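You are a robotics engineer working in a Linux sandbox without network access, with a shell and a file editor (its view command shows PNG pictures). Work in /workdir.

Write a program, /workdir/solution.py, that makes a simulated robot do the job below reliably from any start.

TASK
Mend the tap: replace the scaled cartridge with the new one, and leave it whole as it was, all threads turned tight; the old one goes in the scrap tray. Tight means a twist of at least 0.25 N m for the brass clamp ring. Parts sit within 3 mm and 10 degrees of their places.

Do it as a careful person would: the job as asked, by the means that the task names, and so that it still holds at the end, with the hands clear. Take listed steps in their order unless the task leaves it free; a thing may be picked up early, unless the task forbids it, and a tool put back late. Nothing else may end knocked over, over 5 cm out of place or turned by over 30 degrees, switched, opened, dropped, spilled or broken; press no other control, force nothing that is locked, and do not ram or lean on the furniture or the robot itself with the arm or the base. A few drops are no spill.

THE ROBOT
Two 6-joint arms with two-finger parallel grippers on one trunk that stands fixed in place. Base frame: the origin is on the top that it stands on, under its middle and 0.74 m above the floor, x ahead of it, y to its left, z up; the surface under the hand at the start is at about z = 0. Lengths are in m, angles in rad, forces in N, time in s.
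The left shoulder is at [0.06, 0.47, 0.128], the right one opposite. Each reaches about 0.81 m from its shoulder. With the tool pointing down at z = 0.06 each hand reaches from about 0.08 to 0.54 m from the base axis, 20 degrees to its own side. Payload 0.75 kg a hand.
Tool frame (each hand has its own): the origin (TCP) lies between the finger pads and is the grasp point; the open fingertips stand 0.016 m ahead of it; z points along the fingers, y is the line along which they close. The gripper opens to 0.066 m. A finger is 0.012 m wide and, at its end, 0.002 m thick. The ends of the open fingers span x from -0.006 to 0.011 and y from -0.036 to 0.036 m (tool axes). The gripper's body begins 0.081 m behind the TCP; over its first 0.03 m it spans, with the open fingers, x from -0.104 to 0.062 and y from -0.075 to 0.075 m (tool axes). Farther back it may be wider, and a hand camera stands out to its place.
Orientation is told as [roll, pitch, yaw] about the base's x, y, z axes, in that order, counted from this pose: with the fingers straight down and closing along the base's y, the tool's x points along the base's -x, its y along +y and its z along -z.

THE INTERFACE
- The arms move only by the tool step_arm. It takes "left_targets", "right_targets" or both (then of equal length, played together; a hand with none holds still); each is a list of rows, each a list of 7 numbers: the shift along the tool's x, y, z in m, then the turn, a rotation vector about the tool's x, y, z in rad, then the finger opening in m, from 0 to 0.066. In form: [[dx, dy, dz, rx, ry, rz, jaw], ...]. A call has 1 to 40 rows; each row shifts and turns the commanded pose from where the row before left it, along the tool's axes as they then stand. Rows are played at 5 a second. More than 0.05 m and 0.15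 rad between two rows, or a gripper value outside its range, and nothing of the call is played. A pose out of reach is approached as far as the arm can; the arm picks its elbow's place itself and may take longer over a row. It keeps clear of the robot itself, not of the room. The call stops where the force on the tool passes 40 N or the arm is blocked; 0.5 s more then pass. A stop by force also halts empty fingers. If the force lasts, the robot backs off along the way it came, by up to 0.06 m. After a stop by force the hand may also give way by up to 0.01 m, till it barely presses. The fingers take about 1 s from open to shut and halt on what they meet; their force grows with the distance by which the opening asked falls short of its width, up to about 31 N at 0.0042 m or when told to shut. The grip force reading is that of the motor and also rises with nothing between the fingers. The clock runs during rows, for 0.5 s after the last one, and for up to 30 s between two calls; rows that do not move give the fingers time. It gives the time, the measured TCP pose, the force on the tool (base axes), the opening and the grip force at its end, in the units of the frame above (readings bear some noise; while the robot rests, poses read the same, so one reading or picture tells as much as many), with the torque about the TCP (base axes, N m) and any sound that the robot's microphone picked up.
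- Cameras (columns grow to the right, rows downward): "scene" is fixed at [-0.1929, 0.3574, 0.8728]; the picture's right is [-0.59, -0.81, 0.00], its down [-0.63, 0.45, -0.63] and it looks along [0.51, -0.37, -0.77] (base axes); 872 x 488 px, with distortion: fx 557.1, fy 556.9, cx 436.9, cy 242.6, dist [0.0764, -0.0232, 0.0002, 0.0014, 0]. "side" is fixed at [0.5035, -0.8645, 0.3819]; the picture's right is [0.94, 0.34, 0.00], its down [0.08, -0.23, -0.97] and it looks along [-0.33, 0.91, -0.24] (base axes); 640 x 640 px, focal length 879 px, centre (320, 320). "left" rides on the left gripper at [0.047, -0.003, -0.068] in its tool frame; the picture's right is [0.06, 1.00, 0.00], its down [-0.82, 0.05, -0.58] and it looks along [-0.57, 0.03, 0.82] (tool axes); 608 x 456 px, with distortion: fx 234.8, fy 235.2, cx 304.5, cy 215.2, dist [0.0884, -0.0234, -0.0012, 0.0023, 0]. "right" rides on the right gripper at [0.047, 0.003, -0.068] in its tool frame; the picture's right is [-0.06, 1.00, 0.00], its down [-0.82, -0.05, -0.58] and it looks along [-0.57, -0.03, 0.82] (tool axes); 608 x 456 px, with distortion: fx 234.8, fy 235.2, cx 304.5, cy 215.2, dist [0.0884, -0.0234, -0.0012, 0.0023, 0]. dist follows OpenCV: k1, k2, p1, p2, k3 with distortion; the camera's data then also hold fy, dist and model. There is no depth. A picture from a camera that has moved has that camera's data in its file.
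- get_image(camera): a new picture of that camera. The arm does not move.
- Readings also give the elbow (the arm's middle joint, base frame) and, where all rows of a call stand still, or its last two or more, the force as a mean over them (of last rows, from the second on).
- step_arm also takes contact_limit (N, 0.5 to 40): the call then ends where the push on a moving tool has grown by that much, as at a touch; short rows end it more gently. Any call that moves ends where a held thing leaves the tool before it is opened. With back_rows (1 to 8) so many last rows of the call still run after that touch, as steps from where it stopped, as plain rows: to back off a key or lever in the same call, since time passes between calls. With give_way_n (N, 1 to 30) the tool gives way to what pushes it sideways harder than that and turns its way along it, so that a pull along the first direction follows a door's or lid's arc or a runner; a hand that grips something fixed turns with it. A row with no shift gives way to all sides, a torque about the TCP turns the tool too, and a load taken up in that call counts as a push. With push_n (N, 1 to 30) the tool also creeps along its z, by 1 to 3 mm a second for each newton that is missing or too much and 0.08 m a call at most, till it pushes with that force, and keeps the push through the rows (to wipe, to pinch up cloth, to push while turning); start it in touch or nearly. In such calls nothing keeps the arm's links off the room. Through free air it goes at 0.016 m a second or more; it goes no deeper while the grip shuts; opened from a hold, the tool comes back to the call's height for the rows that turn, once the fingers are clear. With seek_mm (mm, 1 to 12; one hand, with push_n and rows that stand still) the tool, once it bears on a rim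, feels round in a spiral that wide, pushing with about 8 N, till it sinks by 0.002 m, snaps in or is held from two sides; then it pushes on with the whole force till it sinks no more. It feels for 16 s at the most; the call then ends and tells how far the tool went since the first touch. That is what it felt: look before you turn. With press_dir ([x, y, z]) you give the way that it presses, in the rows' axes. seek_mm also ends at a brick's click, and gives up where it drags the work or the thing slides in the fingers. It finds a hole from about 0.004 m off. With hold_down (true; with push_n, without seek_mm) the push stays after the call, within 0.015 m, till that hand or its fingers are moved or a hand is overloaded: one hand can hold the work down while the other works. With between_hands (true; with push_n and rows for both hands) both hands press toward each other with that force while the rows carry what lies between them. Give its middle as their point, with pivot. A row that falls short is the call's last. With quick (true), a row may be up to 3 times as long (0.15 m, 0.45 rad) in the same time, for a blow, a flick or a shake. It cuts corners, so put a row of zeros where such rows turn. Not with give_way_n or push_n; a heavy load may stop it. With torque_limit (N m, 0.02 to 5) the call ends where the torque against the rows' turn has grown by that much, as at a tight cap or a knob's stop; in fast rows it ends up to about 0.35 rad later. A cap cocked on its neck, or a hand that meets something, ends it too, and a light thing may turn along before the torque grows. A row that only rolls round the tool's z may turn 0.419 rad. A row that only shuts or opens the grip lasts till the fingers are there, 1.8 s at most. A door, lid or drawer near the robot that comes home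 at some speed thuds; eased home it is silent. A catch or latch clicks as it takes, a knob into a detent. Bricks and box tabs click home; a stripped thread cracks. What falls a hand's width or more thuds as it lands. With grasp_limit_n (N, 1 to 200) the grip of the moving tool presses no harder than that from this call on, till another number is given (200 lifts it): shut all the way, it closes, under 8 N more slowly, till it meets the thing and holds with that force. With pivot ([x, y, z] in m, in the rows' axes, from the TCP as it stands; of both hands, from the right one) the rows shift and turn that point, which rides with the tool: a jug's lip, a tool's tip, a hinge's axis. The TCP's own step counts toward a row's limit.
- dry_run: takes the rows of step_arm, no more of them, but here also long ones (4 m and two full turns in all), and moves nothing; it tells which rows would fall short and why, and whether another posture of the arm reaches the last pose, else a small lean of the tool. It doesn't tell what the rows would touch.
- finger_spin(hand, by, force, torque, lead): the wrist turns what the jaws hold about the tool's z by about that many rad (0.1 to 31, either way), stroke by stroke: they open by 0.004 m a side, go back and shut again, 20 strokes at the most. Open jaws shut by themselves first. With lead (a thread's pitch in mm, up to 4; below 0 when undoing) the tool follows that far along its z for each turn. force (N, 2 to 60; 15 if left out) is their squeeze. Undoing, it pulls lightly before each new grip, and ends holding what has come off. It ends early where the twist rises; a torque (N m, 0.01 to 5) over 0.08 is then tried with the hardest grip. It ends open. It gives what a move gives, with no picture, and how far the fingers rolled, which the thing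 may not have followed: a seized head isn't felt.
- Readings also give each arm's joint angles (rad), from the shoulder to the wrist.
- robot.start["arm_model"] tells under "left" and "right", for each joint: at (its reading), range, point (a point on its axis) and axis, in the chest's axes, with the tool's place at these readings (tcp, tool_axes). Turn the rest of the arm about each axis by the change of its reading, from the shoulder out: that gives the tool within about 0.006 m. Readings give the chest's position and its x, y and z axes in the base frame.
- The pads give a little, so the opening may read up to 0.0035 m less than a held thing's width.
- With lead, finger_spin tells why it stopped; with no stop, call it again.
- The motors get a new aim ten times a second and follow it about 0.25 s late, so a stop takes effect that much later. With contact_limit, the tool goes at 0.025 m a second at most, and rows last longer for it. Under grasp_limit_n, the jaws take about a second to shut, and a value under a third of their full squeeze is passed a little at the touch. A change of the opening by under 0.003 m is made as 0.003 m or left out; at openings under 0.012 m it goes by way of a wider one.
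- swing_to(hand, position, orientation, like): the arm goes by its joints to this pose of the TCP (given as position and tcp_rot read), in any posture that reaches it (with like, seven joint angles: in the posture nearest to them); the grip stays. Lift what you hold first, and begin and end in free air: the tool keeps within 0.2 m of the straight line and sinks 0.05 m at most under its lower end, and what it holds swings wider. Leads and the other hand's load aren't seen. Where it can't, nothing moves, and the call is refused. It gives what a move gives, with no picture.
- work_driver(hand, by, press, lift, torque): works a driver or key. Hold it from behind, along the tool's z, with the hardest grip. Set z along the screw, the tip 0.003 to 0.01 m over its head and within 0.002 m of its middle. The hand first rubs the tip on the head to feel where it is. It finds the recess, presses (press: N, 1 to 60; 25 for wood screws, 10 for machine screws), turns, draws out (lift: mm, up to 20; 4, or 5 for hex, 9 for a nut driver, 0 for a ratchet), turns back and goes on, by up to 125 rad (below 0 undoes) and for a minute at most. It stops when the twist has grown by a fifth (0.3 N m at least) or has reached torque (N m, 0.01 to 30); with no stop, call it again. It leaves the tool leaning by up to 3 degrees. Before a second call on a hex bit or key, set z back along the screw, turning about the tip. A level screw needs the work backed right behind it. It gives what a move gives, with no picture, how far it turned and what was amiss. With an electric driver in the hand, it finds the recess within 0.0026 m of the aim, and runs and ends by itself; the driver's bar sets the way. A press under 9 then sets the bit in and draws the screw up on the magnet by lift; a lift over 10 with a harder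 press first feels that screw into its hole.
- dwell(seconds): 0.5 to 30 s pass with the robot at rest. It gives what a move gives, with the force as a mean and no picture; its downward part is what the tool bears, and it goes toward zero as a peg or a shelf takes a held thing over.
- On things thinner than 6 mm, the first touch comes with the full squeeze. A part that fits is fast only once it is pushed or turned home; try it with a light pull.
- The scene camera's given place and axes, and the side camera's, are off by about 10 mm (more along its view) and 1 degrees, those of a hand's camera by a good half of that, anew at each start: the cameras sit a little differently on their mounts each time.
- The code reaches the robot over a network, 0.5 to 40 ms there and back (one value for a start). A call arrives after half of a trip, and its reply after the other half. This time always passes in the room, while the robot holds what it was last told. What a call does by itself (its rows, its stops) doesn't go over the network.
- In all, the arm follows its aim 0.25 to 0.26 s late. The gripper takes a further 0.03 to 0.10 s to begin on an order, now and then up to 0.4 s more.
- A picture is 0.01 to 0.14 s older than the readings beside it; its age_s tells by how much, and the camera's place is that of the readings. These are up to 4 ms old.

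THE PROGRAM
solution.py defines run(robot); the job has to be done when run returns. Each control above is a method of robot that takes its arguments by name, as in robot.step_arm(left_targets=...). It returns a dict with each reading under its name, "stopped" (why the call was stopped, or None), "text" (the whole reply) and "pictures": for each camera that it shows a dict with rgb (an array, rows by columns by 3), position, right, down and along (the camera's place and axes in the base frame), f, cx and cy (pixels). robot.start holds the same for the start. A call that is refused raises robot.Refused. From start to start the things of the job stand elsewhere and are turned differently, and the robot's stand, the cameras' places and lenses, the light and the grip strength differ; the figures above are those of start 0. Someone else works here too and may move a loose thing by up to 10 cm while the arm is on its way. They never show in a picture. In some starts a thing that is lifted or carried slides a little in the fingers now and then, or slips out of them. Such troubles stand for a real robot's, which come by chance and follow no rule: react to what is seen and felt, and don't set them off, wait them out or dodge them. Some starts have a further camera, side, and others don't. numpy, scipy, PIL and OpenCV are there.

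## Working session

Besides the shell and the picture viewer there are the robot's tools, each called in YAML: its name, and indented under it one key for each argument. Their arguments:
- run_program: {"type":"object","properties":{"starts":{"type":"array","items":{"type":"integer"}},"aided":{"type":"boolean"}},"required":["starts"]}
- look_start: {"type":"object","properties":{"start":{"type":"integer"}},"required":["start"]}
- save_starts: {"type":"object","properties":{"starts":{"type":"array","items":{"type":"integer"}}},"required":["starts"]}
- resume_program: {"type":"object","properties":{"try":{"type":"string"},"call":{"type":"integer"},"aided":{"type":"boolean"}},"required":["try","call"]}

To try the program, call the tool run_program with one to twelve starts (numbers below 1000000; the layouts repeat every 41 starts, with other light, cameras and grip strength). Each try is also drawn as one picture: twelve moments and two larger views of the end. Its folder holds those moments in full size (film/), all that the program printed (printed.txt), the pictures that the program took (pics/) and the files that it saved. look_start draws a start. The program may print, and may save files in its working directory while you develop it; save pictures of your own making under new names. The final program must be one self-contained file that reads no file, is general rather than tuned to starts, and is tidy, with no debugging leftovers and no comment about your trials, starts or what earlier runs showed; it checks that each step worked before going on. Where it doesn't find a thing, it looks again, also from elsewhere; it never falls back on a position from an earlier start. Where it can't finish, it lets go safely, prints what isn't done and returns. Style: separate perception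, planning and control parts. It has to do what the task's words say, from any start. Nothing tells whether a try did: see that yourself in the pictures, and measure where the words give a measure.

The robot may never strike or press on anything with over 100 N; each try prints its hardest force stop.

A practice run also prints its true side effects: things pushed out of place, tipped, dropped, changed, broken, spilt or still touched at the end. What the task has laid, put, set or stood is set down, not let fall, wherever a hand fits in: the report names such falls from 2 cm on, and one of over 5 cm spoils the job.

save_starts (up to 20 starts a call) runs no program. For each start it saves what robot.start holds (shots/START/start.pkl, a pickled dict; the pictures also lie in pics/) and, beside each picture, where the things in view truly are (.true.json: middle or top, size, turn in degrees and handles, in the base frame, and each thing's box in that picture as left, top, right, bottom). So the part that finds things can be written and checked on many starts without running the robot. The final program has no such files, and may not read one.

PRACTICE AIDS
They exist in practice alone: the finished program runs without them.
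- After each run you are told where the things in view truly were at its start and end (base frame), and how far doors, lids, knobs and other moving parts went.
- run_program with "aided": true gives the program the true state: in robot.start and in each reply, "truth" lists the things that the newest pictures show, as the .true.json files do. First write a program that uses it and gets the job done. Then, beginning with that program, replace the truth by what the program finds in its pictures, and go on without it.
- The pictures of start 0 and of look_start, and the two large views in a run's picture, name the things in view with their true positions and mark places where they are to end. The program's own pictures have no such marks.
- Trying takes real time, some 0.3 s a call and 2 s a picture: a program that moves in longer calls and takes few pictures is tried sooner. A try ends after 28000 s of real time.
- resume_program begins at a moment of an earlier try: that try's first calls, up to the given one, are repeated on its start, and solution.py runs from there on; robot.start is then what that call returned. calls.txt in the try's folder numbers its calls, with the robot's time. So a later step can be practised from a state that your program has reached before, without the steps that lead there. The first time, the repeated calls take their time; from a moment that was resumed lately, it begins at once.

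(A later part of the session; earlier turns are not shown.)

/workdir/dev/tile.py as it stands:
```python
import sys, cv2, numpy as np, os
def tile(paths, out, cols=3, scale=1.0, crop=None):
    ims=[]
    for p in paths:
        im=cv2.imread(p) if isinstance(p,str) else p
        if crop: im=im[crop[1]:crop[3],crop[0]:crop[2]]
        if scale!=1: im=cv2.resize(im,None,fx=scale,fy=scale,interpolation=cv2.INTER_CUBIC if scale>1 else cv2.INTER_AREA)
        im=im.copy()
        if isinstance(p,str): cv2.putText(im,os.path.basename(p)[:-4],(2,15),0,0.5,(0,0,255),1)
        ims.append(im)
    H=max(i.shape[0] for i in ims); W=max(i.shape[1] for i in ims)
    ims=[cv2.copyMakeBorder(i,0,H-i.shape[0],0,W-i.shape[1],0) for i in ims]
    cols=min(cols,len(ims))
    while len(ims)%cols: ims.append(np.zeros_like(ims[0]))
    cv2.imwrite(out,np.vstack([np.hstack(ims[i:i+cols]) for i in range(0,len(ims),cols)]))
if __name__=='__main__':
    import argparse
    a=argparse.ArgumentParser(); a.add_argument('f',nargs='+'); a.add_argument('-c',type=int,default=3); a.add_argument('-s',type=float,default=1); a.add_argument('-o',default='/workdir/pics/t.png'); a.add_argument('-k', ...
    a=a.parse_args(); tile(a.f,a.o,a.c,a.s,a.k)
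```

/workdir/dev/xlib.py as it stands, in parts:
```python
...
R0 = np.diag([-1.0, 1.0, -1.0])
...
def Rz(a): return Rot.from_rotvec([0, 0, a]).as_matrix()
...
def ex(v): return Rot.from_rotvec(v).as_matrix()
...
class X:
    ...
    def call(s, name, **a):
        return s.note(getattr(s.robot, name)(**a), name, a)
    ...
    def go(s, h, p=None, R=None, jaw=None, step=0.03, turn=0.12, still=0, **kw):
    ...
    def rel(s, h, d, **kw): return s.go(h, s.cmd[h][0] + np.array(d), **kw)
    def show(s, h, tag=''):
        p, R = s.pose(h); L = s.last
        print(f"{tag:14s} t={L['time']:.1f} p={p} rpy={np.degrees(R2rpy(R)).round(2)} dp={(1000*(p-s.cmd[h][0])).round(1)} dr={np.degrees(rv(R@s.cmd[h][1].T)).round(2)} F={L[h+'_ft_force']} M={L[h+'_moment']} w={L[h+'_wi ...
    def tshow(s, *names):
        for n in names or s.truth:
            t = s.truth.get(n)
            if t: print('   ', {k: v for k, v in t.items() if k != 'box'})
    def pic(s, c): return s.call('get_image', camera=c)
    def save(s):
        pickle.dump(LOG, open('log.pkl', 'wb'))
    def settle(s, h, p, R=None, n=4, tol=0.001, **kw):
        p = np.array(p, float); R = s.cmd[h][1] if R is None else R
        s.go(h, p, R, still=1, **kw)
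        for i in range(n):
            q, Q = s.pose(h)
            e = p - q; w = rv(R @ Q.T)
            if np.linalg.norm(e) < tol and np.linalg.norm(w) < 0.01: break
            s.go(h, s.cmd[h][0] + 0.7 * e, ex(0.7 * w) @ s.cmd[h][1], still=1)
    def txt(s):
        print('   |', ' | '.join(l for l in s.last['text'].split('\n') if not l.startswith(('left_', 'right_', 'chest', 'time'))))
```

View /workdir/pics/t.png

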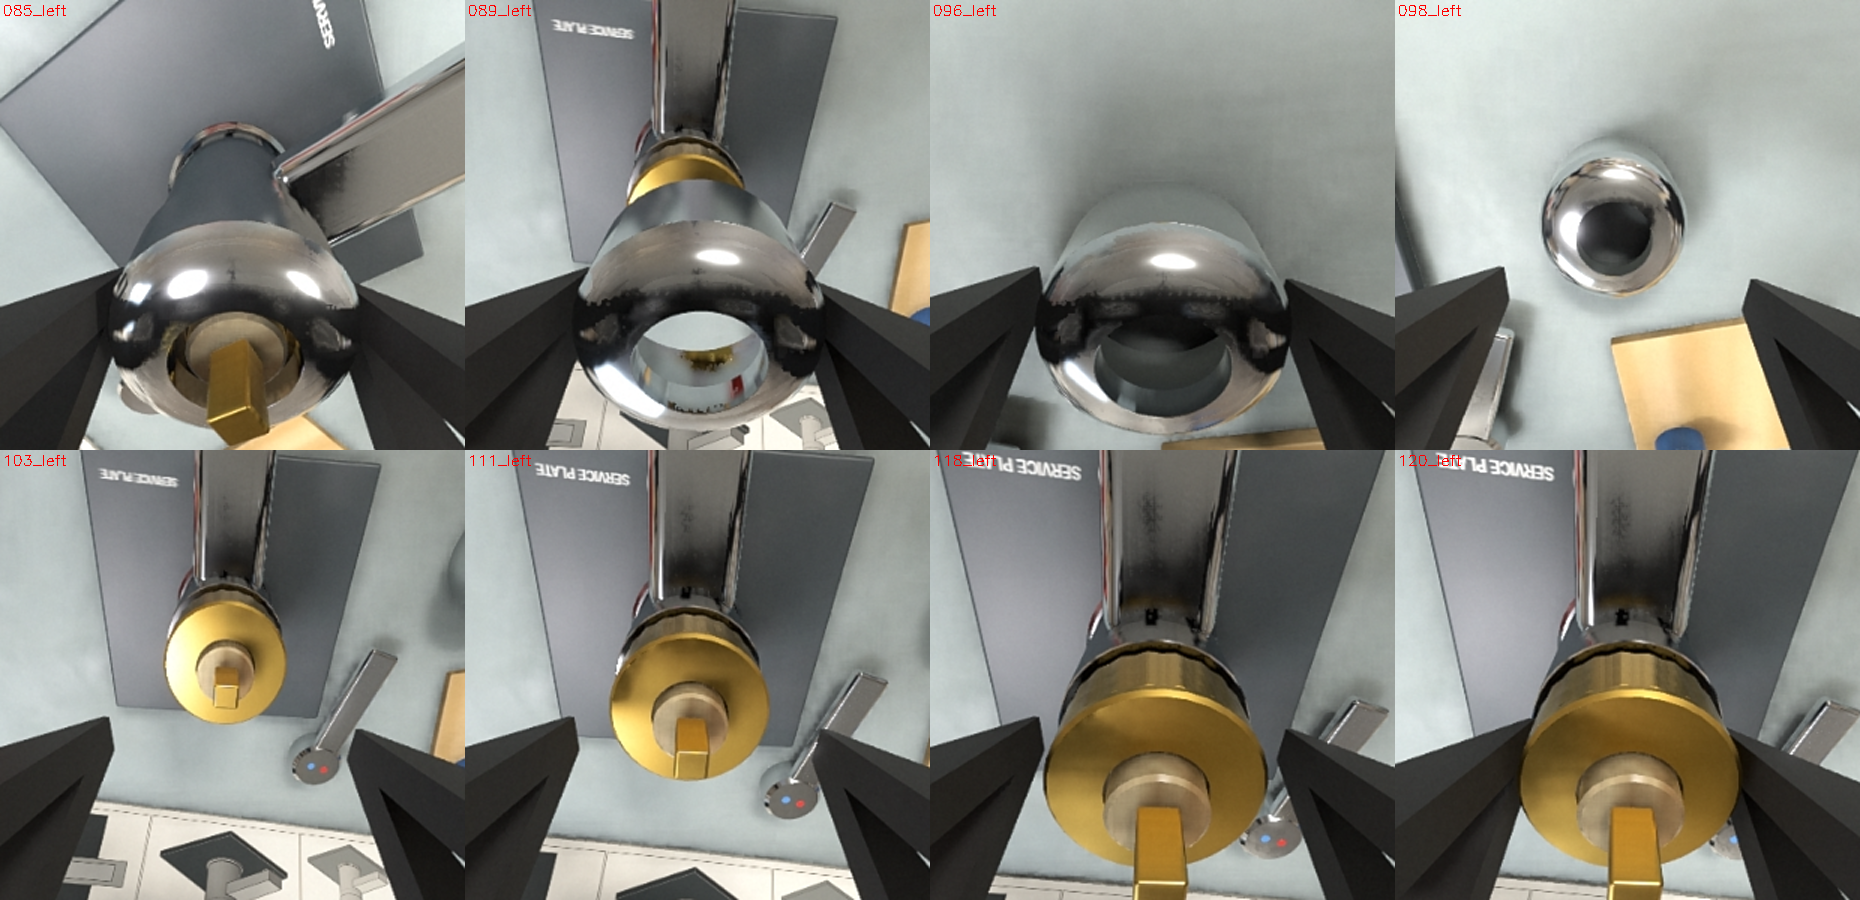

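```bash
cd /workdir && cat > dev/e5.py <<'E'
def run(robot):
    x = X(robot)
    h = 'left'
    x.jaw[h] = 0.0
    x.cmd[h] = (x.cmd[h][0] + np.array([-0.0005, 0.0001, -0.0004]), ex(np.radians([-0.24, 0.28, 0.81])) @ x.cmd[h][1])
    Z = np.array([0, 0, 1.])
    for k in range(8):
        t0 = time.time()
        r = x.call('finger_spin', hand=h, by=-3.14, lead=-1.5, force=20); x.show(h, 'spin'); x.txt(); print(time.time() - t0)
        if k == 0: print(r.keys())
        x.pic(h); x.tshow('brass clamp ring')
        if x.last[h + '_width'] < 0.053: break
    x.tshow('spare basin tap')
    x.save()
E
cat dev/xlib.py dev/e5.py > solution.py
```

```text
(no output)
```

resume_program:
  try: "runs/007_start0"
  call: 115
  aided: true

```text
start 0: the program ran to its end; ended at 495 s after 16 calls; force stops 0; side effects: tp body is still touched; picture: runs/008_start0/film.png
truly, at the start (base frame, m): spare basin tap middle [0.226, 0.099, 0.055], turned -75.0 degrees; new cartridge middle [0.302, 0.354, 0.042], turned -153.0 degrees; chrome dome middle [0.245, 0.105, 0.117], turned -75.0 degrees; chrome lever middle [0.207, 0.094, 0.15], turned -75.0 degrees; scrap top [0.244, -0.141, 0.004], turned -81.0 degrees; cartridge board middle [0.257, 0.362, 0.004], turned -61.0 degrees; tap leaflet middle [0.527, 0.162, 0.133], turned -81.0 degrees; blue shorts middle [0.539, -0.299, 0.033], its own corners (two of the hem, then the upper outer ends) [[0.493, -0.289, 0.001], [0.502, -0.419, 0.001], [0.607, -0.417, 0.006], [0.632, -0.269, 0.002]], the middle of its top edge [0.559, -0.375, 0.001], 18% lying open
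truly, at the end (base frame, m): spare basin tap middle [0.224, 0.095, 0.055], turned -67.0 degrees; new cartridge middle [0.302, 0.354, 0.042], turned -153.0 degrees; brass clamp ring middle [0.243, 0.102, 0.113], turned 18.0 degrees; chrome dome middle [0.163, 0.259, 0.019], turned -75.0 degrees; chrome lever middle [0.293, 0.219, 0.012], turned -90.0 degrees; scaled cartridge middle [0.243, 0.101, 0.118], turned -67.0 degrees; scrap top [0.244, -0.141, 0.004], turned -81.0 degrees; scrap tray middle [0.244, -0.141, 0.018], turned -81.0 degrees; cartridge board middle [0.257, 0.362, 0.004], turned -61.0 degrees; tap leaflet middle [0.527, 0.162, 0.133], turned -81.0 degrees; blue shorts middle [0.539, -0.299, 0.033], its own corners (two of the hem, then the upper outer ends) [[0.493, -0.289, 0.001], [0.502, -0.419, 0.001], [0.607, -0.417, 0.006], [0.632, -0.269, 0.002]], the middle of its top edge [0.559, -0.375, 0.001], 18% lying open
ool changed by as much as was asked; the commanded pose is now the measured one | fingers rolled: -0.07 | strokes: 1
22.890432357788086
    {'name': 'brass clamp ring', 'centre': [0.244, 0.104, 0.113], 'size': [0.051, 0.051, 0.024], 'yaw': 16.0, 'tilt': 0, 'foot_top_z': [0.101, 0.125]}
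spin           t=374.7 p=[0.2442 0.103  0.0934] rpy=[ 6.19 -1.6  66.41] dp=[  0.1  -1.7 -24.5] dr=[ 4.91  3.91 16.94] F=[-0.1, 2.3, 4.3] M=[-0.11, 0.09, -0.24] w=0.0556 g=18.1 stop=the arm has no room for the strokes
   | fingers rolled: -0.052 | strokes: 3 | stopped: the arm has no room for the strokes
42.81153845787048
    {'name': 'brass clamp ring', 'centre': [0.244, 0.104, 0.113], 'size': [0.051, 0.051, 0.024], 'yaw': 16.0, 'tilt': 0, 'foot_top_z': [0.101, 0.125]}
spin           t=417.2 p=[0.2448 0.1048 0.0833] rpy=[ 7.96 -0.69 59.47] dp=[  0.7   0.1 -34.6] dr=[5.42 5.58 9.96] F=[-0.1, 0.5, -0.5] M=[-0.04, -0.13, 0.01] w=0.066 g=0.1 stop=it turns too hard, or the strokes slip, at about 1.34 N m
   | fingers rolled: -0.332 | strokes: 2 | stopped: it turns too hard, or the strokes slip, at about 1.34 N m
33.76828455924988
    {'name': 'brass clamp ring', 'centre': [0.243, 0.102, 0.113], 'size': [0.051, 0.051, 0.024], 'yaw': 18.0, 'tilt': 0, 'foot_top_z': [0.101, 0.125]}
spin           t=442.6 p=[0.2469 0.1038 0.0934] rpy=[  4.87  -7.1  112.47] dp=[  2.8  -0.9 -24.5] dr=[ 8.63  3.51 63.09] F=[-4.9, 10.9, -3.7] M=[-0.34, -0.09, 0.01] w=0.066 g=0.1 stop=the force on the tool changed by as much as was asked; the commanded pose is now the measured one
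   | stopped: the force on the tool changed by as much as was asked; the commanded pose is now the measured one | fingers rolled: -0.087 | strokes: 1
20.122613191604614
    {'name': 'brass clamp ring', 'centre': [0.243, 0.102, 0.113], 'size': [0.051, 0.051, 0.024], 'yaw': 18.0, 'tilt': 0, 'foot_top_z': [0.101, 0.125]}
spin           t=494.7 p=[0.2425 0.1012 0.0934] rpy=[  5.33  -8.08 114.59] dp=[ -1.6  -3.5 -24.5] dr=[ 9.68  4.02 65.24] F=[-5.2, 7.0, 0.1] M=[-0.35, -0.49, -0.11] w=0.0556 g=18.5 stop=the arm has no room for the strokes
   | fingers rolled: -0.052 | strokes: 3 | stopped: the arm has no room for the strokes
42.13673257827759
    {'name': 'brass clamp ring', 'centre': [0.243, 0.102, 0.113], 'size': [0.051, 0.051, 0.024], 'yaw': 18.0, 'tilt': 0, 'foot_top_z': [0.101, 0.125]}
    {'name': 'spare basin tap', 'centre': [0.224, 0.095, 0.055], 'size': [0.16, 0.19, 0.11], 'yaw': -67.0, 'tilt': 0, 'foot_top_z': [0.0, 0.11]}
```

```bash
cd /workdir/runs/008_start0; cat printed.txt | cut -c1-400 | head -20; tail -2 calls.txt
```

```text
spin           t=173.4 p=[0.244  0.1025 0.0953] rpy=[ 1.49 -0.29 83.82] dp=[ -0.1  -2.2 -22.6] dr=[ 1.2   0.82 34.31] F=[-2.2, 2.2, 3.9] M=[-0.2, -0.03, 0.01] w=0.0547 g=30.5 stop=the arm has no room for the strokes
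   | fingers rolled: -1.571 | strokes: 5 | stopped: the arm has no room for the strokes
68.18927311897278
dict_keys(['stopped', 'text', 'time', 'left_position', 'left_tcp_rot', 'left_ft_force', 'left_mean force', 'left_moment', 'left_width', 'left_finger_force', 'left_joint angles', 'left_elbow', 'right_position', 'right_tcp_rot', 'right_ft_force', 'right_mean force', 'right_moment', 'right_width', 'right_finger_force', 'right_joint angles', 'right_elbow', 'chest position', 'chest axes', 'fingers roll
    {'name': 'brass clamp ring', 'centre': [0.245, 0.105, 0.113], 'size': [0.051, 0.051, 0.024], 'yaw': 11.0, 'tilt': 0, 'foot_top_z': [0.101, 0.125]}
spin           t=240.9 p=[0.2457 0.1031 0.0946] rpy=[  2.18  -2.58 113.79] dp=[  1.6  -1.6 -23.3] dr=[ 3.48  1.51 64.29] F=[-5.3, 7.1, -0.6] M=[-0.01, 0.01, -0.03] w=0.066 g=0.0 stop=None
   | fingers rolled: -0.14 | strokes: 3
55.66159462928772
    {'name': 'brass clamp ring', 'centre': [0.245, 0.105, 0.113], 'size': [0.051, 0.051, 0.024], 'yaw': 11.0, 'tilt': 0, 'foot_top_z': [0.101, 0.125]}
spin           t=297.3 p=[0.2443 0.1039 0.0896] rpy=[ 4.3  -0.11 52.2 ] dp=[  0.2  -0.8 -28.3] dr=[2.99 2.74 2.67] F=[-1.1, 1.8, -1.3] M=[-0.12, -0.06, 0.02] w=0.066 g=0.0 stop=it turns too hard, or the strokes slip, at about 1.33 N m
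   | fingers rolled: -0.349 | strokes: 3 | stopped: it turns too hard, or the strokes slip, at about 1.33 N m
46.095425605773926
    {'name': 'brass clamp ring', 'centre': [0.244, 0.104, 0.113], 'size': [0.051, 0.051, 0.024], 'yaw': 15.0, 'tilt': 0, 'foot_top_z': [0.101, 0.125]}
spin           t=323.5 p=[0.2449 0.1032 0.0934] rpy=[  3.09  -3.61 104.39] dp=[  0.8  -1.5 -24.5] dr=[ 4.8   1.89 54.92] F=[-3.5, 5.6, -2.1] M=[-0.23, -0.24, -0.03] w=0.0655 g=0.0 stop=the force on the tool changed by as much as was asked; the commanded pose is now the measured one
   | stopped: the force on the tool changed by as much as was asked; the commanded pose is now the measured one | fingers rolled: -0.07 | strokes: 1
22.890432357788086
    {'name': 'brass clamp ring', 'centre': [0.244, 0.104, 0.113], 'size': [0.051, 0.051, 0.024], 'yaw': 16.0, 'tilt': 0, 'foot_top_z': [0.101, 0.125]}
spin           t=374.7 p=[0.2442 0.103  0.0934] rpy=[ 6.19 -1.6  66.41] dp=[  0.1  -1.7 -24.5] dr=[ 4.91  3.91 16.94] F=[-0.1, 2.3, 4.3] M=[-0.11, 0.09, -0.24] w=0.0556 g=18.1 stop=the arm has no room for the strokes
   | fingers rolled: -0.052 | strokes: 3 | stopped: the arm has no room for the strokes
42.81153845787048
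130 494.7 s finger_spin
131 494.7 s get_image
```

```bash
cd /workdir && cat >> dev/xlib.py <<'E'
    def roll(s, h, a, dz=0.0, jaw=None, turn=0.4, **kw):
        """turn by a (CCW from above positive) about the commanded tool axis; dz up"""
        if jaw is not None: s.jaw[h] = jaw
        n = int(np.ceil(abs(a) / turn))
        p, R = s.cmd[h]
        s.cmd[h] = (p - R[:, 2] * dz, R @ ex([0, 0, -a]))
        return s.call('step_arm', **{h + '_targets': [[0, 0, -dz / n, 0, 0, -a / n, s.jaw[h]]] * n}, **kw)
E
cat > dev/e5.py <<'E'
def run(robot):
    x = X(robot)
    h = 'left'
    x.jaw[h] = 0.0
    x.cmd[h] = (x.cmd[h][0] + np.array([-0.0005, 0.0001, -0.0004]), ex(np.radians([-0.24, 0.28, 0.81])) @ x.cmd[h][1])
    Z = np.array([0, 0, 1.])
    x.roll(h, np.radians(50)); x.show(h, 'turn')
    for k in range(4):
        x.go(h, jaw=0.066, still=1)
        x.roll(h, np.radians(-320)); x.show(h, 'back'); x.pic(h)
        x.go(h, jaw=0.0, still=1); x.show(h, 'grip')
        for j in range(4):
            x.roll(h, np.radians(80), dz=0.0005); x.show(h, 'turn'); x.pic(h); x.tshow('brass clamp ring')
        x.rel(h, 0.008 * Z, step=0.003); x.show(h, 'pull'); x.pic('side'); x.tshow('brass clamp ring', 'spare basin tap')
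        x.rel(h, -0.008 * Z, step=0.003); x.show(h, 'unpull')
    x.save()
E
cat dev/xlib.py dev/e5.py > solution.py
```

```text
(no output)
```

resume_program:
  try: "runs/007_start0"
  call: 115
  aided: true

```text
start 0: the program ran to its end; ended at 155 s after 61 calls; force stops 0; side effects: tp ring is still touched; picture: runs/009_start0/film.png
truly, at the start (base frame, m): spare basin tap middle [0.226, 0.099, 0.055], turned -75.0 degrees; new cartridge middle [0.302, 0.354, 0.042], turned -153.0 degrees; chrome dome middle [0.245, 0.105, 0.117], turned -75.0 degrees; chrome lever middle [0.207, 0.094, 0.15], turned -75.0 degrees; scrap top [0.244, -0.141, 0.004], turned -81.0 degrees; cartridge board middle [0.257, 0.362, 0.004], turned -61.0 degrees; tap leaflet middle [0.527, 0.162, 0.133], turned -81.0 degrees; blue shorts middle [0.539, -0.299, 0.033], its own corners (two of the hem, then the upper outer ends) [[0.493, -0.289, 0.001], [0.502, -0.419, 0.001], [0.607, -0.417, 0.006], [0.632, -0.269, 0.002]], the middle of its top edge [0.559, -0.375, 0.001], 18% lying open
truly, at the end (base frame, m): spare basin tap middle [0.234, 0.103, 0.055], turned -72.0 degrees; new cartridge middle [0.302, 0.354, 0.042], turned -153.0 degrees; brass clamp ring middle [0.25, 0.11, 0.123], turned 81.0 degrees; chrome dome middle [0.163, 0.259, 0.019], turned -75.0 degrees; chrome lever middle [0.293, 0.219, 0.012], turned -90.0 degrees; scaled cartridge middle [0.252, 0.109, 0.119], turned -71.0 degrees; scrap top [0.244, -0.141, 0.004], turned -81.0 degrees; scrap tray middle [0.244, -0.141, 0.018], turned -81.0 degrees; tap leaflet middle [0.527, 0.162, 0.133], turned -81.0 degrees; cartridge board middle [0.257, 0.362, 0.004], turned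 -61.0 degrees; blue shorts middle [0.539, -0.299, 0.033], its own corners (two of the hem, then the upper outer ends) [[0.493, -0.289, 0.001], [0.502, -0.419, 0.001], [0.607, -0.417, 0.006], [0.632, -0.269, 0.002]], the middle of its top edge [0.559, -0.375, 0.001], 18% lying open
[ 0.29 -1.32 99.41] dp=[ 3.9  4.4 -4. ] dr=[ 1.43 -0.03 -0.11] F=[2.1, 2.1, 3.5] M=[0.42, 0.15, -0.02] w=0.0484 g=26.9 stop=None
back           t=145.5 p=[0.2451 0.1061 0.1192] rpy=[ -0.4   -0.8  139.92] dp=[ 1.   1.4 -4.9] dr=[ 1.01 -0.17  0.4 ] F=[3.2, -3.3, 1.6] M=[0.35, 0.06, 0.03] w=0.066 g=0.1 stop=None
grip           t=147.3 p=[0.2521 0.1098 0.119 ] rpy=[ -1.03  -0.52 139.69] dp=[ 8.   5.1 -5.1] dr=[ 1.3  -0.8   0.17] F=[6.6, -1.2, 1.3] M=[0.38, 0.13, -0.01] w=0.0486 g=30.7 stop=None
turn           t=148.7 p=[0.2539 0.1157 0.1191] rpy=[  -1.78    1.49 -141.41] dp=[ 9.8 11.  -5.5] dr=[ 2.49 -0.57 -0.9 ] F=[4.2, 9.3, 6.2] M=[0.01, 0.15, -0.16] w=0.0487 g=31.2 stop=None
    {'name': 'brass clamp ring', 'centre': [0.25, 0.113, 0.117], 'size': [0.051, 0.051, 0.024], 'yaw': -157.0, 'tilt': 0, 'foot_top_z': [0.105, 0.129]}
turn           t=150.1 p=[0.2483 0.1133 0.119 ] rpy=[  0.29   2.01 -61.19] dp=[ 4.2  8.6 -6.1] dr=[ 2.07  0.2  -0.72] F=[2.8, 2.7, 7.0] M=[0.43, 0.43, -0.07] w=0.0486 g=30.7 stop=None
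    {'name': 'brass clamp ring', 'centre': [0.253, 0.109, 0.117], 'size': [0.051, 0.051, 0.024], 'yaw': -79.0, 'tilt': 0, 'foot_top_z': [0.105, 0.129]}
turn           t=151.4 p=[0.2451 0.1066 0.1196] rpy=[ 0.8   0.17 18.39] dp=[ 1.   1.9 -6. ] dr=[ 0.88 -0.11 -1.12] F=[-0.8, 4.4, -4.2] M=[0.25, 0.04, -0.05] w=0.0486 g=30.8 stop=None
    {'name': 'brass clamp ring', 'centre': [0.252, 0.11, 0.118], 'size': [0.051, 0.051, 0.024], 'yaw': 0.0, 'tilt': 2, 'foot_top_z': [0.105, 0.132]}
turn           t=153.0 p=[0.2498 0.1029 0.1227] rpy=[-0.57  0.29 98.72] dp=[ 5.7 -1.8 -3.4] dr=[-0.02 -1.14 -0.79] F=[5.6, -5.4, -1.0] M=[-0.43, -0.12, -0.09] w=0.0486 g=30.8 stop=None
    {'name': 'brass clamp ring', 'centre': [0.251, 0.11, 0.121], 'size': [0.051, 0.051, 0.024], 'yaw': 81.0, 'tilt': 2, 'foot_top_z': [0.108, 0.135]}
pull           t=154.2 p=[0.2498 0.1035 0.1257] rpy=[-0.4  -0.23 99.06] dp=[ 5.7 -1.2 -8.4] dr=[ 0.47 -0.89 -0.45] F=[1.7, -0.1, -11.0] M=[-0.45, -0.29, -0.03] w=0.0486 g=31.1 stop=None
    {'name': 'brass clamp ring', 'centre': [0.25, 0.11, 0.124], 'size': [0.051, 0.051, 0.024], 'yaw': 81.0, 'tilt': 2, 'foot_top_z': [0.111, 0.138]}
    {'name': 'spare basin tap', 'centre': [0.234, 0.103, 0.055], 'size': [0.16, 0.19, 0.11], 'yaw': -72.0, 'tilt': 0, 'foot_top_z': [0.0, 0.11]}
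unpull         t=155.4 p=[0.2495 0.1031 0.1245] rpy=[-0.4   0.   99.12] dp=[ 5.4 -1.6 -1.6] dr=[ 0.24 -0.92 -0.39] F=[8.1, -11.5, 4.9] M=[0.28, 0.0, -0.06] w=0.0486 g=31.3 stop=None
```

```bash
cd /workdir/runs/009_start0; cat printed.txt | sed -e "s/'size': [^]]*], //" -e "s/'name': //" | cut -c1-200 | head -44; tail -2 calls.txt
```

```text
turn           t=99.2 p=[0.2438 0.1046 0.1183] rpy=[ 0.52 -0.17 98.72] dp=[-0.2 -0.1  0.2] dr=[ 0.26  0.01 -0.79] F=[-2.8, 5.5, 1.9] M=[-0.41, 0.4, -0.03] w=0.0502 g=31.1 stop=None
back           t=104.1 p=[0.2451 0.1044 0.1182] rpy=[  0.11  -0.11 139.92] dp=[ 1.1 -0.3  0.1] dr=[ 0.17 -0.36  0.41] F=[-1.7, 4.5, 0.4] M=[-0.22, -0.19, 0.01] w=0.066 g=0.0 stop=None
grip           t=105.5 p=[0.2438 0.1038 0.1182] rpy=[  0.4   -0.17 139.17] dp=[-0.2 -0.9  0.1] dr=[-0.01 -0.14 -0.34] F=[0.8, -1.6, 4.3] M=[-0.07, 0.5, 0.03] w=0.0487 g=30.7 stop=None
turn           t=106.8 p=[0.2437 0.1039 0.1183] rpy=[  -0.17   -0.4  -141.69] dp=[-0.3 -0.8 -0.3] dr=[ 0.06 -0.11 -1.2 ] F=[-2.5, 4.9, -0.4] M=[-0.2, 0.07, -0.04] w=0.0487 g=30.7 stop=None
    {'brass clamp ring', 'centre': [0.245, 0.105, 0.113], 'yaw': 87.0, 'tilt': 0, 'foot_top_z': [0.101, 0.125]}
turn           t=108.2 p=[0.2435 0.1037 0.1184] rpy=[ -0.29   0.11 -61.76] dp=[-0.5 -1.  -0.7] dr=[ 0.14 -0.22 -1.28] F=[-3.7, 7.2, -1.4] M=[-0.52, 0.28, -0.13] w=0.0486 g=30.6 stop=None
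    {'brass clamp ring', 'centre': [0.245, 0.105, 0.114], 'yaw': 167.0, 'tilt': 0, 'foot_top_z': [0.102, 0.126]}
turn           t=109.5 p=[0.2436 0.1036 0.1187] rpy=[ 0.    0.29 18.39] dp=[-0.4 -1.1 -0.9] dr=[ 0.08 -0.26 -1.12] F=[-1.7, 2.9, 0.4] M=[-0.47, 0.05, -0.04] w=0.0486 g=30.9 stop=None
    {'brass clamp ring', 'centre': [0.245, 0.105, 0.114], 'yaw': -113.0, 'tilt': 0, 'foot_top_z': [0.102, 0.126]}
turn           t=111.0 p=[0.2441 0.1035 0.1187] rpy=[ 0.4   0.   98.72] dp=[ 0.1 -1.2 -1.4] dr=[ 0.11 -0.13 -0.79] F=[1.1, -0.8, 1.2] M=[-0.11, 0.62, -0.04] w=0.0486 g=30.6 stop=None
    {'brass clamp ring', 'centre': [0.245, 0.105, 0.114], 'yaw': -33.0, 'tilt': 0, 'foot_top_z': [0.102, 0.126]}
pull           t=112.2 p=[0.2449 0.106  0.1191] rpy=[ 0.23 -0.63 99.24] dp=[ 0.9  1.3 -9. ] dr=[ 0.76 -0.2  -0.28] F=[-4.4, 8.8, -12.3] M=[-0.49, -0.02, 0.05] w=0.0486 g=30.7 stop=None
    {'brass clamp ring', 'centre': [0.246, 0.107, 0.114], 'yaw': -33.0, 'tilt': 0, 'foot_top_z': [0.102, 0.126]}
    {'spare basin tap', 'centre': [0.227, 0.102, 0.055], 'yaw': -73.0, 'tilt': 0, 'foot_top_z': [0.0, 0.11]}
unpull         t=113.4 p=[0.2449 0.1062 0.119 ] rpy=[ 0.23 -0.69 99.29] dp=[ 0.9  1.5 -1.1] dr=[ 0.82 -0.19 -0.22] F=[3.9, -5.4, 6.3] M=[0.39, 0.48, -0.02] w=0.0486 g=30.4 stop=None
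back           t=117.9 p=[0.245  0.1056 0.1189] rpy=[ -0.23  -0.52 139.92] dp=[ 1.   0.9 -1.2] dr=[ 0.69 -0.28  0.4 ] F=[-0.9, 2.8, 0.5] M=[0.24, 0.15, 0.01] w=0.0656 g=0.1 stop=None
grip           t=119.3 p=[0.2453 0.1057 0.1189] rpy=[ -0.23  -0.52 139.52] dp=[ 1.3  1.  -1.2] dr=[ 0.69 -0.28  0.  ] F=[-1.4, 3.6, 1.8] M=[0.04, 0.03, -0.03] w=0.0496 g=30.7 stop=None
turn           t=120.6 p=[0.2456 0.1066 0.119 ] rpy=[  -0.69    0.11 -141.81] dp=[ 1.6  1.9 -1.6] dr=[ 0.78 -0.19 -1.32] F=[1.1, 0.4, 7.6] M=[-0.02, -0.15, -0.11] w=0.0494 g=30.4 stop=None
    {'brass clamp ring', 'centre': [0.246, 0.108, 0.115], 'yaw': 47.0, 'tilt': 0, 'foot_top_z': [0.103, 0.127]}
turn           t=122.0 p=[0.2446 0.1072 0.1188] rpy=[ -0.11   0.92 -61.59] dp=[ 0.6  2.5 -2.3] dr=[ 0.92  0.02 -1.11] F=[1.7, -2.0, 7.1] M=[0.24, 0.27, -0.08] w=0.0493 g=30.2 stop=None
    {'brass clamp ring', 'centre': [0.246, 0.108, 0.115], 'yaw': 128.0, 'tilt': 0, 'foot_top_z': [0.103, 0.127]}
turn           t=123.3 p=[0.2439 0.106  0.1188] rpy=[ 0.8   0.29 18.28] dp=[-0.1  1.3 -2.8] dr=[ 0.84  0.   -1.24] F=[-2.4, 3.1, -1.3] M=[0.49, 0.3, -0.11] w=0.0493 g=29.7 stop=None
    {'brass clamp ring', 'centre': [0.246, 0.108, 0.115], 'yaw': -152.0, 'tilt': 0, 'foot_top_z': [0.103, 0.127]}
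turn           t=124.7 p=[0.2447 0.1052 0.1194] rpy=[ 0.29 -0.4  98.26] dp=[ 0.7  0.5 -2.7] dr=[ 0.53 -0.18 -1.25] F=[-0.2, 2.2, -2.9] M=[0.12, 0.46, -0.11] w=0.049 g=29.7 stop=None
    {'brass clamp ring', 'centre': [0.246, 0.108, 0.116], 'yaw': -71.0, 'tilt': 0, 'foot_top_z': [0.104, 0.128]}
pull           t=125.9 p=[0.2455 0.1066 0.1197] rpy=[ 0.4  -1.03 99.06] dp=[  1.5   1.9 -10.4] dr=[ 1.13  0.03 -0.45] F=[-4.8, 10.7, -16.5] M=[-0.48, -0.1, 0.01] w=0.049 g=28.8 stop=None
    {'brass clamp ring', 'centre': [0.247, 0.109, 0.116], 'yaw': -69.0, 'tilt': 0, 'foot_top_z': [0.104, 0.128]}
    {'spare basin tap', 'centre': [0.228, 0.103, 0.055], 'yaw': -72.0, 'tilt': 0, 'foot_top_z': [0.0, 0.11]}
unpull         t=127.1 p=[0.2455 0.1066 0.1196] rpy=[ 0.4  -1.09 99.12] dp=[ 1.5  1.9 -2.5] dr=[ 1.19  0.04 -0.39] F=[2.2, -3.3, 7.0] M=[0.46, 0.3, -0.05] w=0.049 g=29.1 stop=None
back           t=131.6 p=[0.246  0.1046 0.1191] rpy=[  0.    -0.52 140.09] dp=[ 2.  -0.1 -3. ] dr=[ 0.52 -0.13  0.58] F=[0.6, 0.4, -1.0] M=[-0.19, -0.14, 0.01] w=0.0659 g=0.0 stop=None
grip           t=132.9 p=[0.2476 0.1059 0.1189] rpy=[ -0.34  -0.52 139.4 ] dp=[ 3.6  1.2 -3.2] dr=[ 0.78 -0.36 -0.11] F=[3.7, -0.7, 0.2] M=[-0.09, 0.23, -0.06] w=0.0497 g=30.6 stop=None
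turn           t=134.3 p=[0.2485 0.1104 0.1187] rpy=[  -1.38    0.69 -141.52] dp=[ 4.5  5.7 -3.9] dr=[ 1.68 -0.2  -1.03] F=[-0.6, 9.0, 2.7] M=[-0.3, -0.03, -0.1] w=0.0492 g=29.1 stop=None
    {'brass clamp ring', 'centre': [0.247, 0.109, 0.116], 'yaw': 7.0, 'tilt': 0, 'foot_top_z': [0.104, 0.128]}
turn           t=135.7 p=[0.2439 0.1106 0.1187] rpy=[ -0.06   2.01 -61.54] dp=[-0.1  5.9 -4.4] dr=[ 1.9   0.49 -1.05] F=[-1.6, 5.5, 5.1] M=[0.29, 0.66, -0.09] w=0.049 g=28.4 stop=None
    {'brass clamp ring', 'centre': [0.248, 0.108, 0.116], 'yaw': 87.0, 'tilt': 0, 'foot_top_z': [0.104, 0.128]}
turn           t=137.1 p=[0.2421 0.1054 0.1188] rpy=[ 0.8   0.57 17.99] dp=[-2.   0.7 -4.8] dr=[ 0.75  0.27 -1.53] F=[-2.5, 1.0, 0.0] M=[0.47, 0.16, -0.11] w=0.049 g=28.8 stop=None
    {'brass clamp ring', 'centre': [0.248, 0.108, 0.117], 'yaw': 167.0, 'tilt': 0, 'foot_top_z': [0.105, 0.129]}
turn           t=138.4 p=[0.2491 0.1057 0.1194] rpy=[-0.   -0.23 98.61] dp=[ 5.   1.  -4.7] dr=[ 0.4  -0.49 -0.91] F=[1.1, 5.3, -6.6] M=[-0.27, 0.38, -0.03] w=0.0488 g=28.4 stop=None
    {'brass clamp ring', 'centre': [0.249, 0.112, 0.117], 'yaw': -112.0, 'tilt': 0, 'foot_top_z': [0.105, 0.129]}
pull           t=139.6 p=[0.2478 0.1093 0.1202] rpy=[ 0.29 -1.32 99.29] dp=[  3.7   4.6 -11.9] dr=[ 1.43 -0.03 -0.22] F=[-2.3, 11.4, -15.6] M=[-0.52, -0.13, -0.02] w=0.0485 g=27.7 stop=None
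    {'brass clamp ring', 'centre': [0.248, 0.116, 0.117], 'yaw': -112.0, 'tilt': 0, 'foot_top_z': [0.105, 0.129]}
    {'spare basin tap', 'centre': [0.23, 0.109, 0.055], 'yaw': -68.0, 'tilt': 0, 'foot_top_z': [0.0, 0.11]}
unpull         t=140.8 p=[0.248  0.1091 0.1201] rpy=[ 0.29 -1.32 99.41] dp=[ 3.9  4.4 -4. ] dr=[ 1.43 -0.03 -0.11] F=[2.1, 2.1, 3.5] M=[0.42, 0.15, -0.02] w=0.0484 g=26.9 stop=None
back           t=145.5 p=[0.2451 0.1061 0.1192] rpy=[ -0.4   -0.8  139.92] dp=[ 1.   1.4 -4.9] dr=[ 1.01 -0.17  0.4 ] F=[3.2, -3.3, 1.6] M=[0.35, 0.06, 0.03] w=0.066 g=0.1 stop=None
175 154.2 s get_image
176 155.4 s step_arm
```

```bash
cd /workdir && cat > dev/e6.py <<'E'
def run(robot):
    x = X(robot)
    h = 'left'
    x.jaw[h] = 0.0
    x.cmd[h] = (x.cmd[h][0] - np.array([0.0054, -0.0016, -0.0016]), ex(-np.radians([0.24, -0.92, -0.39])) @ x.cmd[h][1])
    Z = np.array([0, 0, 1.])
    x.rel(h, [0.005, 0, 0.08], step=0.005); x.pic(h)
    x.roll(h, np.radians(-80))
    R = Rz(np.radians(18)) @ R0
    P = np.array([0.16, 0.34, 0])
    x.go(h, P + 0.21 * Z, R)
    x.go(h, P + 0.04 * Z)
    x.go(h, P + 0.010 * Z, step=0.004); x.show(h, 'down')
    x.go(h, jaw=0.066, still=2); x.pic(h)
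    x.go(h, P + 0.1 * Z); x.pic(h)
    x.go(h, P + 0.21 * Z)
    x.pic('side'); x.tshow('scaled cartridge', 'spare basin tap', 'brass clamp ring')
    c = np.array(x.truth['scaled cartridge']['centre']); c[2] = 0
    x.settle(h, c + 0.18 * Z, R); x.pic(h); x.pic('side')
    x.settle(h, c + 0.128 * Z, R); x.show(h, 'at'); x.pic(h)
    x.go(h, jaw=0.0, still=2); x.show(h, 'grip'); x.pic(h)
    for i in range(12):
        x.rel(h, 0.005 * Z, step=0.003); x.show(h, 'pull')
    x.pic(h); x.pic('side'); x.tshow('scaled cartridge', 'spare basin tap')
    x.save()
E
cat dev/xlib.py dev/e6.py > solution.py
```

```text
(no output)
```

resume_program:
  try: "runs/009_start0"
  call: 176
  aided: true

```text
start 0: the program ran to its end; ended at 192 s after 39 calls; force stops 0; side effects: tp worn is still touched; picture: runs/010_start0/film.png
truly, at the start (base frame, m): spare basin tap middle [0.226, 0.099, 0.055], turned -75.0 degrees; new cartridge middle [0.302, 0.354, 0.042], turned -153.0 degrees; chrome dome middle [0.245, 0.105, 0.117], turned -75.0 degrees; chrome lever middle [0.207, 0.094, 0.15], turned -75.0 degrees; scrap top [0.244, -0.141, 0.004], turned -81.0 degrees; cartridge board middle [0.257, 0.362, 0.004], turned -61.0 degrees; tap leaflet middle [0.527, 0.162, 0.133], turned -81.0 degrees; blue shorts middle [0.539, -0.299, 0.033], its own corners (two of the hem, then the upper outer ends) [[0.493, -0.289, 0.001], [0.502, -0.419, 0.001], [0.607, -0.417, 0.006], [0.632, -0.269, 0.002]], the middle of its top edge [0.559, -0.375, 0.001], 18% lying open
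truly, at the end (base frame, m): spare basin tap middle [0.234, 0.105, 0.055], turned -71.0 degrees; new cartridge middle [0.302, 0.354, 0.042], turned -153.0 degrees; brass clamp ring middle [0.167, 0.338, 0.012], turned 2.0 degrees; chrome dome middle [0.163, 0.259, 0.019], turned -75.0 degrees; chrome lever middle [0.293, 0.219, 0.012], turned -90.0 degrees; scaled cartridge middle [0.252, 0.112, 0.161], turned -71.0 degrees; scrap top [0.244, -0.141, 0.004], turned -81.0 degrees; tap leaflet middle [0.527, 0.162, 0.133], turned -81.0 degrees; scrap tray middle [0.244, -0.141, 0.018], turned -81.0 degrees; cartridge board middle [0.257, 0.362, 0.004], turned -61.0 degrees; blue shorts middle [0.539, -0.299, 0.033], its own corners (two of the hem, then the upper outer ends) [[0.493, -0.289, 0.001], [0.502, -0.419, 0.001], [0.607, -0.417, 0.006], [0.632, -0.269, 0.002]], the middle of its top edge [0.559, -0.375, 0.001], 18% lying open
       t=182.0 p=[0.2524 0.1082 0.128 ] rpy=[-0.17  0.   18.33] dp=[ 1.5 -3.5 24.7] dr=[-0.34 -0.53 -0.29] F=[-3.4, 6.8, -8.2] M=[-0.61, -0.29, 0.0] w=0.0374 g=30.9 stop=None
pull           t=183.0 p=[0.2526 0.1096 0.1285] rpy=[ 0.23  0.   18.39] dp=[ 1.7 -2.1 20.2] dr=[ 0.04 -0.41 -0.23] F=[-2.8, 5.7, -12.9] M=[-0.62, -0.32, 0.06] w=0.0374 g=31.0 stop=None
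pull           t=183.9 p=[0.2528 0.1102 0.1321] rpy=[ 0.8   0.   18.39] dp=[ 1.9 -1.5 18.8] dr=[ 0.58 -0.23 -0.23] F=[-3.8, 7.5, -13.9] M=[-0.48, -0.36, -0.03] w=0.0374 g=30.6 stop=None
pull           t=184.8 p=[0.2527 0.1101 0.1357] rpy=[ 1.09  0.11 18.39] dp=[ 1.8 -1.6 17.4] dr=[ 0.82 -0.03 -0.23] F=[-3.4, 6.4, -14.2] M=[-0.51, -0.41, 0.03] w=0.0374 g=31.0 stop=None
pull           t=185.8 p=[0.2524 0.1101 0.1394] rpy=[ 1.32  0.11 18.39] dp=[ 1.5 -1.6 16.1] dr=[ 1.03  0.05 -0.24] F=[-1.7, 3.8, -12.5] M=[-0.51, -0.33, -0.01] w=0.0374 g=30.8 stop=None
pull           t=186.7 p=[0.2527 0.1101 0.1425] rpy=[ 1.49  0.17 18.39] dp=[ 1.8 -1.6 14.2] dr=[ 1.18  0.16 -0.24] F=[-2.0, 3.9, -15.4] M=[-0.52, -0.38, 0.0] w=0.0374 g=30.9 stop=None
pull           t=187.7 p=[0.2525 0.1099 0.1461] rpy=[ 1.72  0.17 18.39] dp=[ 1.6 -1.8 12.8] dr=[ 1.39  0.23 -0.24] F=[-1.3, 3.5, -14.5] M=[-0.55, -0.36, 0.01] w=0.0374 g=31.0 stop=None
pull           t=188.6 p=[0.2528 0.1098 0.1498] rpy=[ 1.89  0.29 18.39] dp=[ 1.9 -1.9 11.5] dr=[ 1.52  0.39 -0.24] F=[0.1, 1.3, -13.6] M=[-0.54, -0.39, 0.01] w=0.0374 g=31.0 stop=None
pull           t=189.5 p=[0.2523 0.1104 0.1549] rpy=[ 2.29  0.29 18.39] dp=[ 1.4 -1.3 11.6] dr=[ 1.9   0.52 -0.24] F=[0.6, -0.2, -8.0] M=[-0.27, -0.21, 0.01] w=0.0374 g=30.8 stop=None
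pull           t=190.5 p=[0.2524 0.1101 0.1608] rpy=[ 2.41  0.4  18.39] dp=[ 1.5 -1.6 12.5] dr=[ 1.97  0.66 -0.25] F=[0.2, 0.2, -8.2] M=[-0.27, -0.2, 0.05] w=0.0374 g=31.1 stop=None
pull           t=191.4 p=[0.2522 0.1103 0.1644] rpy=[ 2.41  0.4  18.39] dp=[ 1.3 -1.4 11.1] dr=[ 1.97  0.66 -0.25] F=[0.4, -1.0, -8.8] M=[-0.26, -0.2, 0.02] w=0.0374 g=31.3 stop=None
pull           t=192.4 p=[0.2522 0.1103 0.1698] rpy=[ 2.41  0.4  18.39] dp=[ 1.3 -1.4 11.5] dr=[ 1.97  0.66 -0.25] F=[0.8, -0.6, -8.3] M=[-0.26, -0.25, 0.04] w=0.0374 g=31.4 stop=None
    {'name': 'scaled cartridge', 'centre': [0.252, 0.112, 0.161], 'size': [0.038, 0.035, 0.068], 'yaw': -71.0, 'tilt': 1, 'foot_top_z': [0.126, 0.195]}
    {'name': 'spare basin tap', 'centre': [0.234, 0.105, 0.055], 'size': [0.16, 0.19, 0.11], 'yaw': -71.0, 'tilt': 0, 'foot_top_z': [0.0, 0.11]}
```

```bash
cd /workdir/runs/010_start0; cat printed.txt | sed -e "s/'size': [^]]*], //" -e "s/'name': //" | cut -c1-200 | head -12; tail -2 calls.txt; cd pics; python3 /workdir/dev/tile.py $(ls *left.png | tail -7) -c 4 -s 1.5 -k 150 0 460 300;  python3 /workdir/dev/tile.py $(ls *side.png | tail -3) -c 4 -s 3 -k 300 230 500 450 -o /workdir/pics/t2.png
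```

```text
down           t=165.7 p=[0.1632 0.3371 0.038 ] rpy=[-0.57 -0.4  17.82] dp=[ 3.2 -2.9 28. ] dr=[-0.42 -0.56 -0.18] F=[-1.0, -1.4, 6.8] M=[0.21, 0.29, 0.08] w=0.0485 g=30.6 stop=None
    {'scaled cartridge', 'centre': [0.252, 0.109, 0.119], 'yaw': -71.0, 'tilt': 3, 'foot_top_z': [0.084, 0.154]}
    {'spare basin tap', 'centre': [0.234, 0.103, 0.055], 'yaw': -72.0, 'tilt': 0, 'foot_top_z': [0.0, 0.11]}
    {'brass clamp ring', 'centre': [0.167, 0.338, 0.012], 'yaw': 2.0, 'tilt': 0, 'foot_top_z': [0.0, 0.024]}
at             t=179.5 p=[0.2519 0.109  0.1282] rpy=[-0.11  0.   17.93] dp=[ 1.  -2.7 29.9] dr=[-0.29 -0.52 -0.69] F=[-0.2, -1.5, 4.7] M=[0.36, 0.09, -0.09] w=0.0655 g=0.0 stop=None
grip           t=181.1 p=[0.2523 0.1082 0.128 ] rpy=[-0.4  -0.11 18.28] dp=[ 1.4 -3.5 29.7] dr=[-0.53 -0.72 -0.34] F=[-1.7, 0.5, 1.9] M=[-0.18, -0.18, -0.05] w=0.0374 g=31.0 stop=None
pull           t=182.0 p=[0.2524 0.1082 0.128 ] rpy=[-0.17  0.   18.33] dp=[ 1.5 -3.5 24.7] dr=[-0.34 -0.53 -0.29] F=[-3.4, 6.8, -8.2] M=[-0.61, -0.29, 0.0] w=0.0374 g=30.9 stop=None
pull           t=183.0 p=[0.2526 0.1096 0.1285] rpy=[ 0.23  0.   18.39] dp=[ 1.7 -2.1 20.2] dr=[ 0.04 -0.41 -0.23] F=[-2.8, 5.7, -12.9] M=[-0.62, -0.32, 0.06] w=0.0374 g=31.0 stop=None
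pull           t=183.9 p=[0.2528 0.1102 0.1321] rpy=[ 0.8   0.   18.39] dp=[ 1.9 -1.5 18.8] dr=[ 0.58 -0.23 -0.23] F=[-3.8, 7.5, -13.9] M=[-0.48, -0.36, -0.03] w=0.0374 g=30.6 stop=None
pull           t=184.8 p=[0.2527 0.1101 0.1357] rpy=[ 1.09  0.11 18.39] dp=[ 1.8 -1.6 17.4] dr=[ 0.82 -0.03 -0.23] F=[-3.4, 6.4, -14.2] M=[-0.51, -0.41, 0.03] w=0.0374 g=31.0 stop=None
pull           t=185.8 p=[0.2524 0.1101 0.1394] rpy=[ 1.32  0.11 18.39] dp=[ 1.5 -1.6 16.1] dr=[ 1.03  0.05 -0.24] F=[-1.7, 3.8, -12.5] M=[-0.51, -0.33, -0.01] w=0.0374 g=30.8 stop=None
pull           t=186.7 p=[0.2527 0.1101 0.1425] rpy=[ 1.49  0.17 18.39] dp=[ 1.8 -1.6 14.2] dr=[ 1.18  0.16 -0.24] F=[-2.0, 3.9, -15.4] M=[-0.52, -0.38, 0.0] w=0.0374 g=30.9 stop=None
214 192.4 s get_image
215 192.4 s get_image
```

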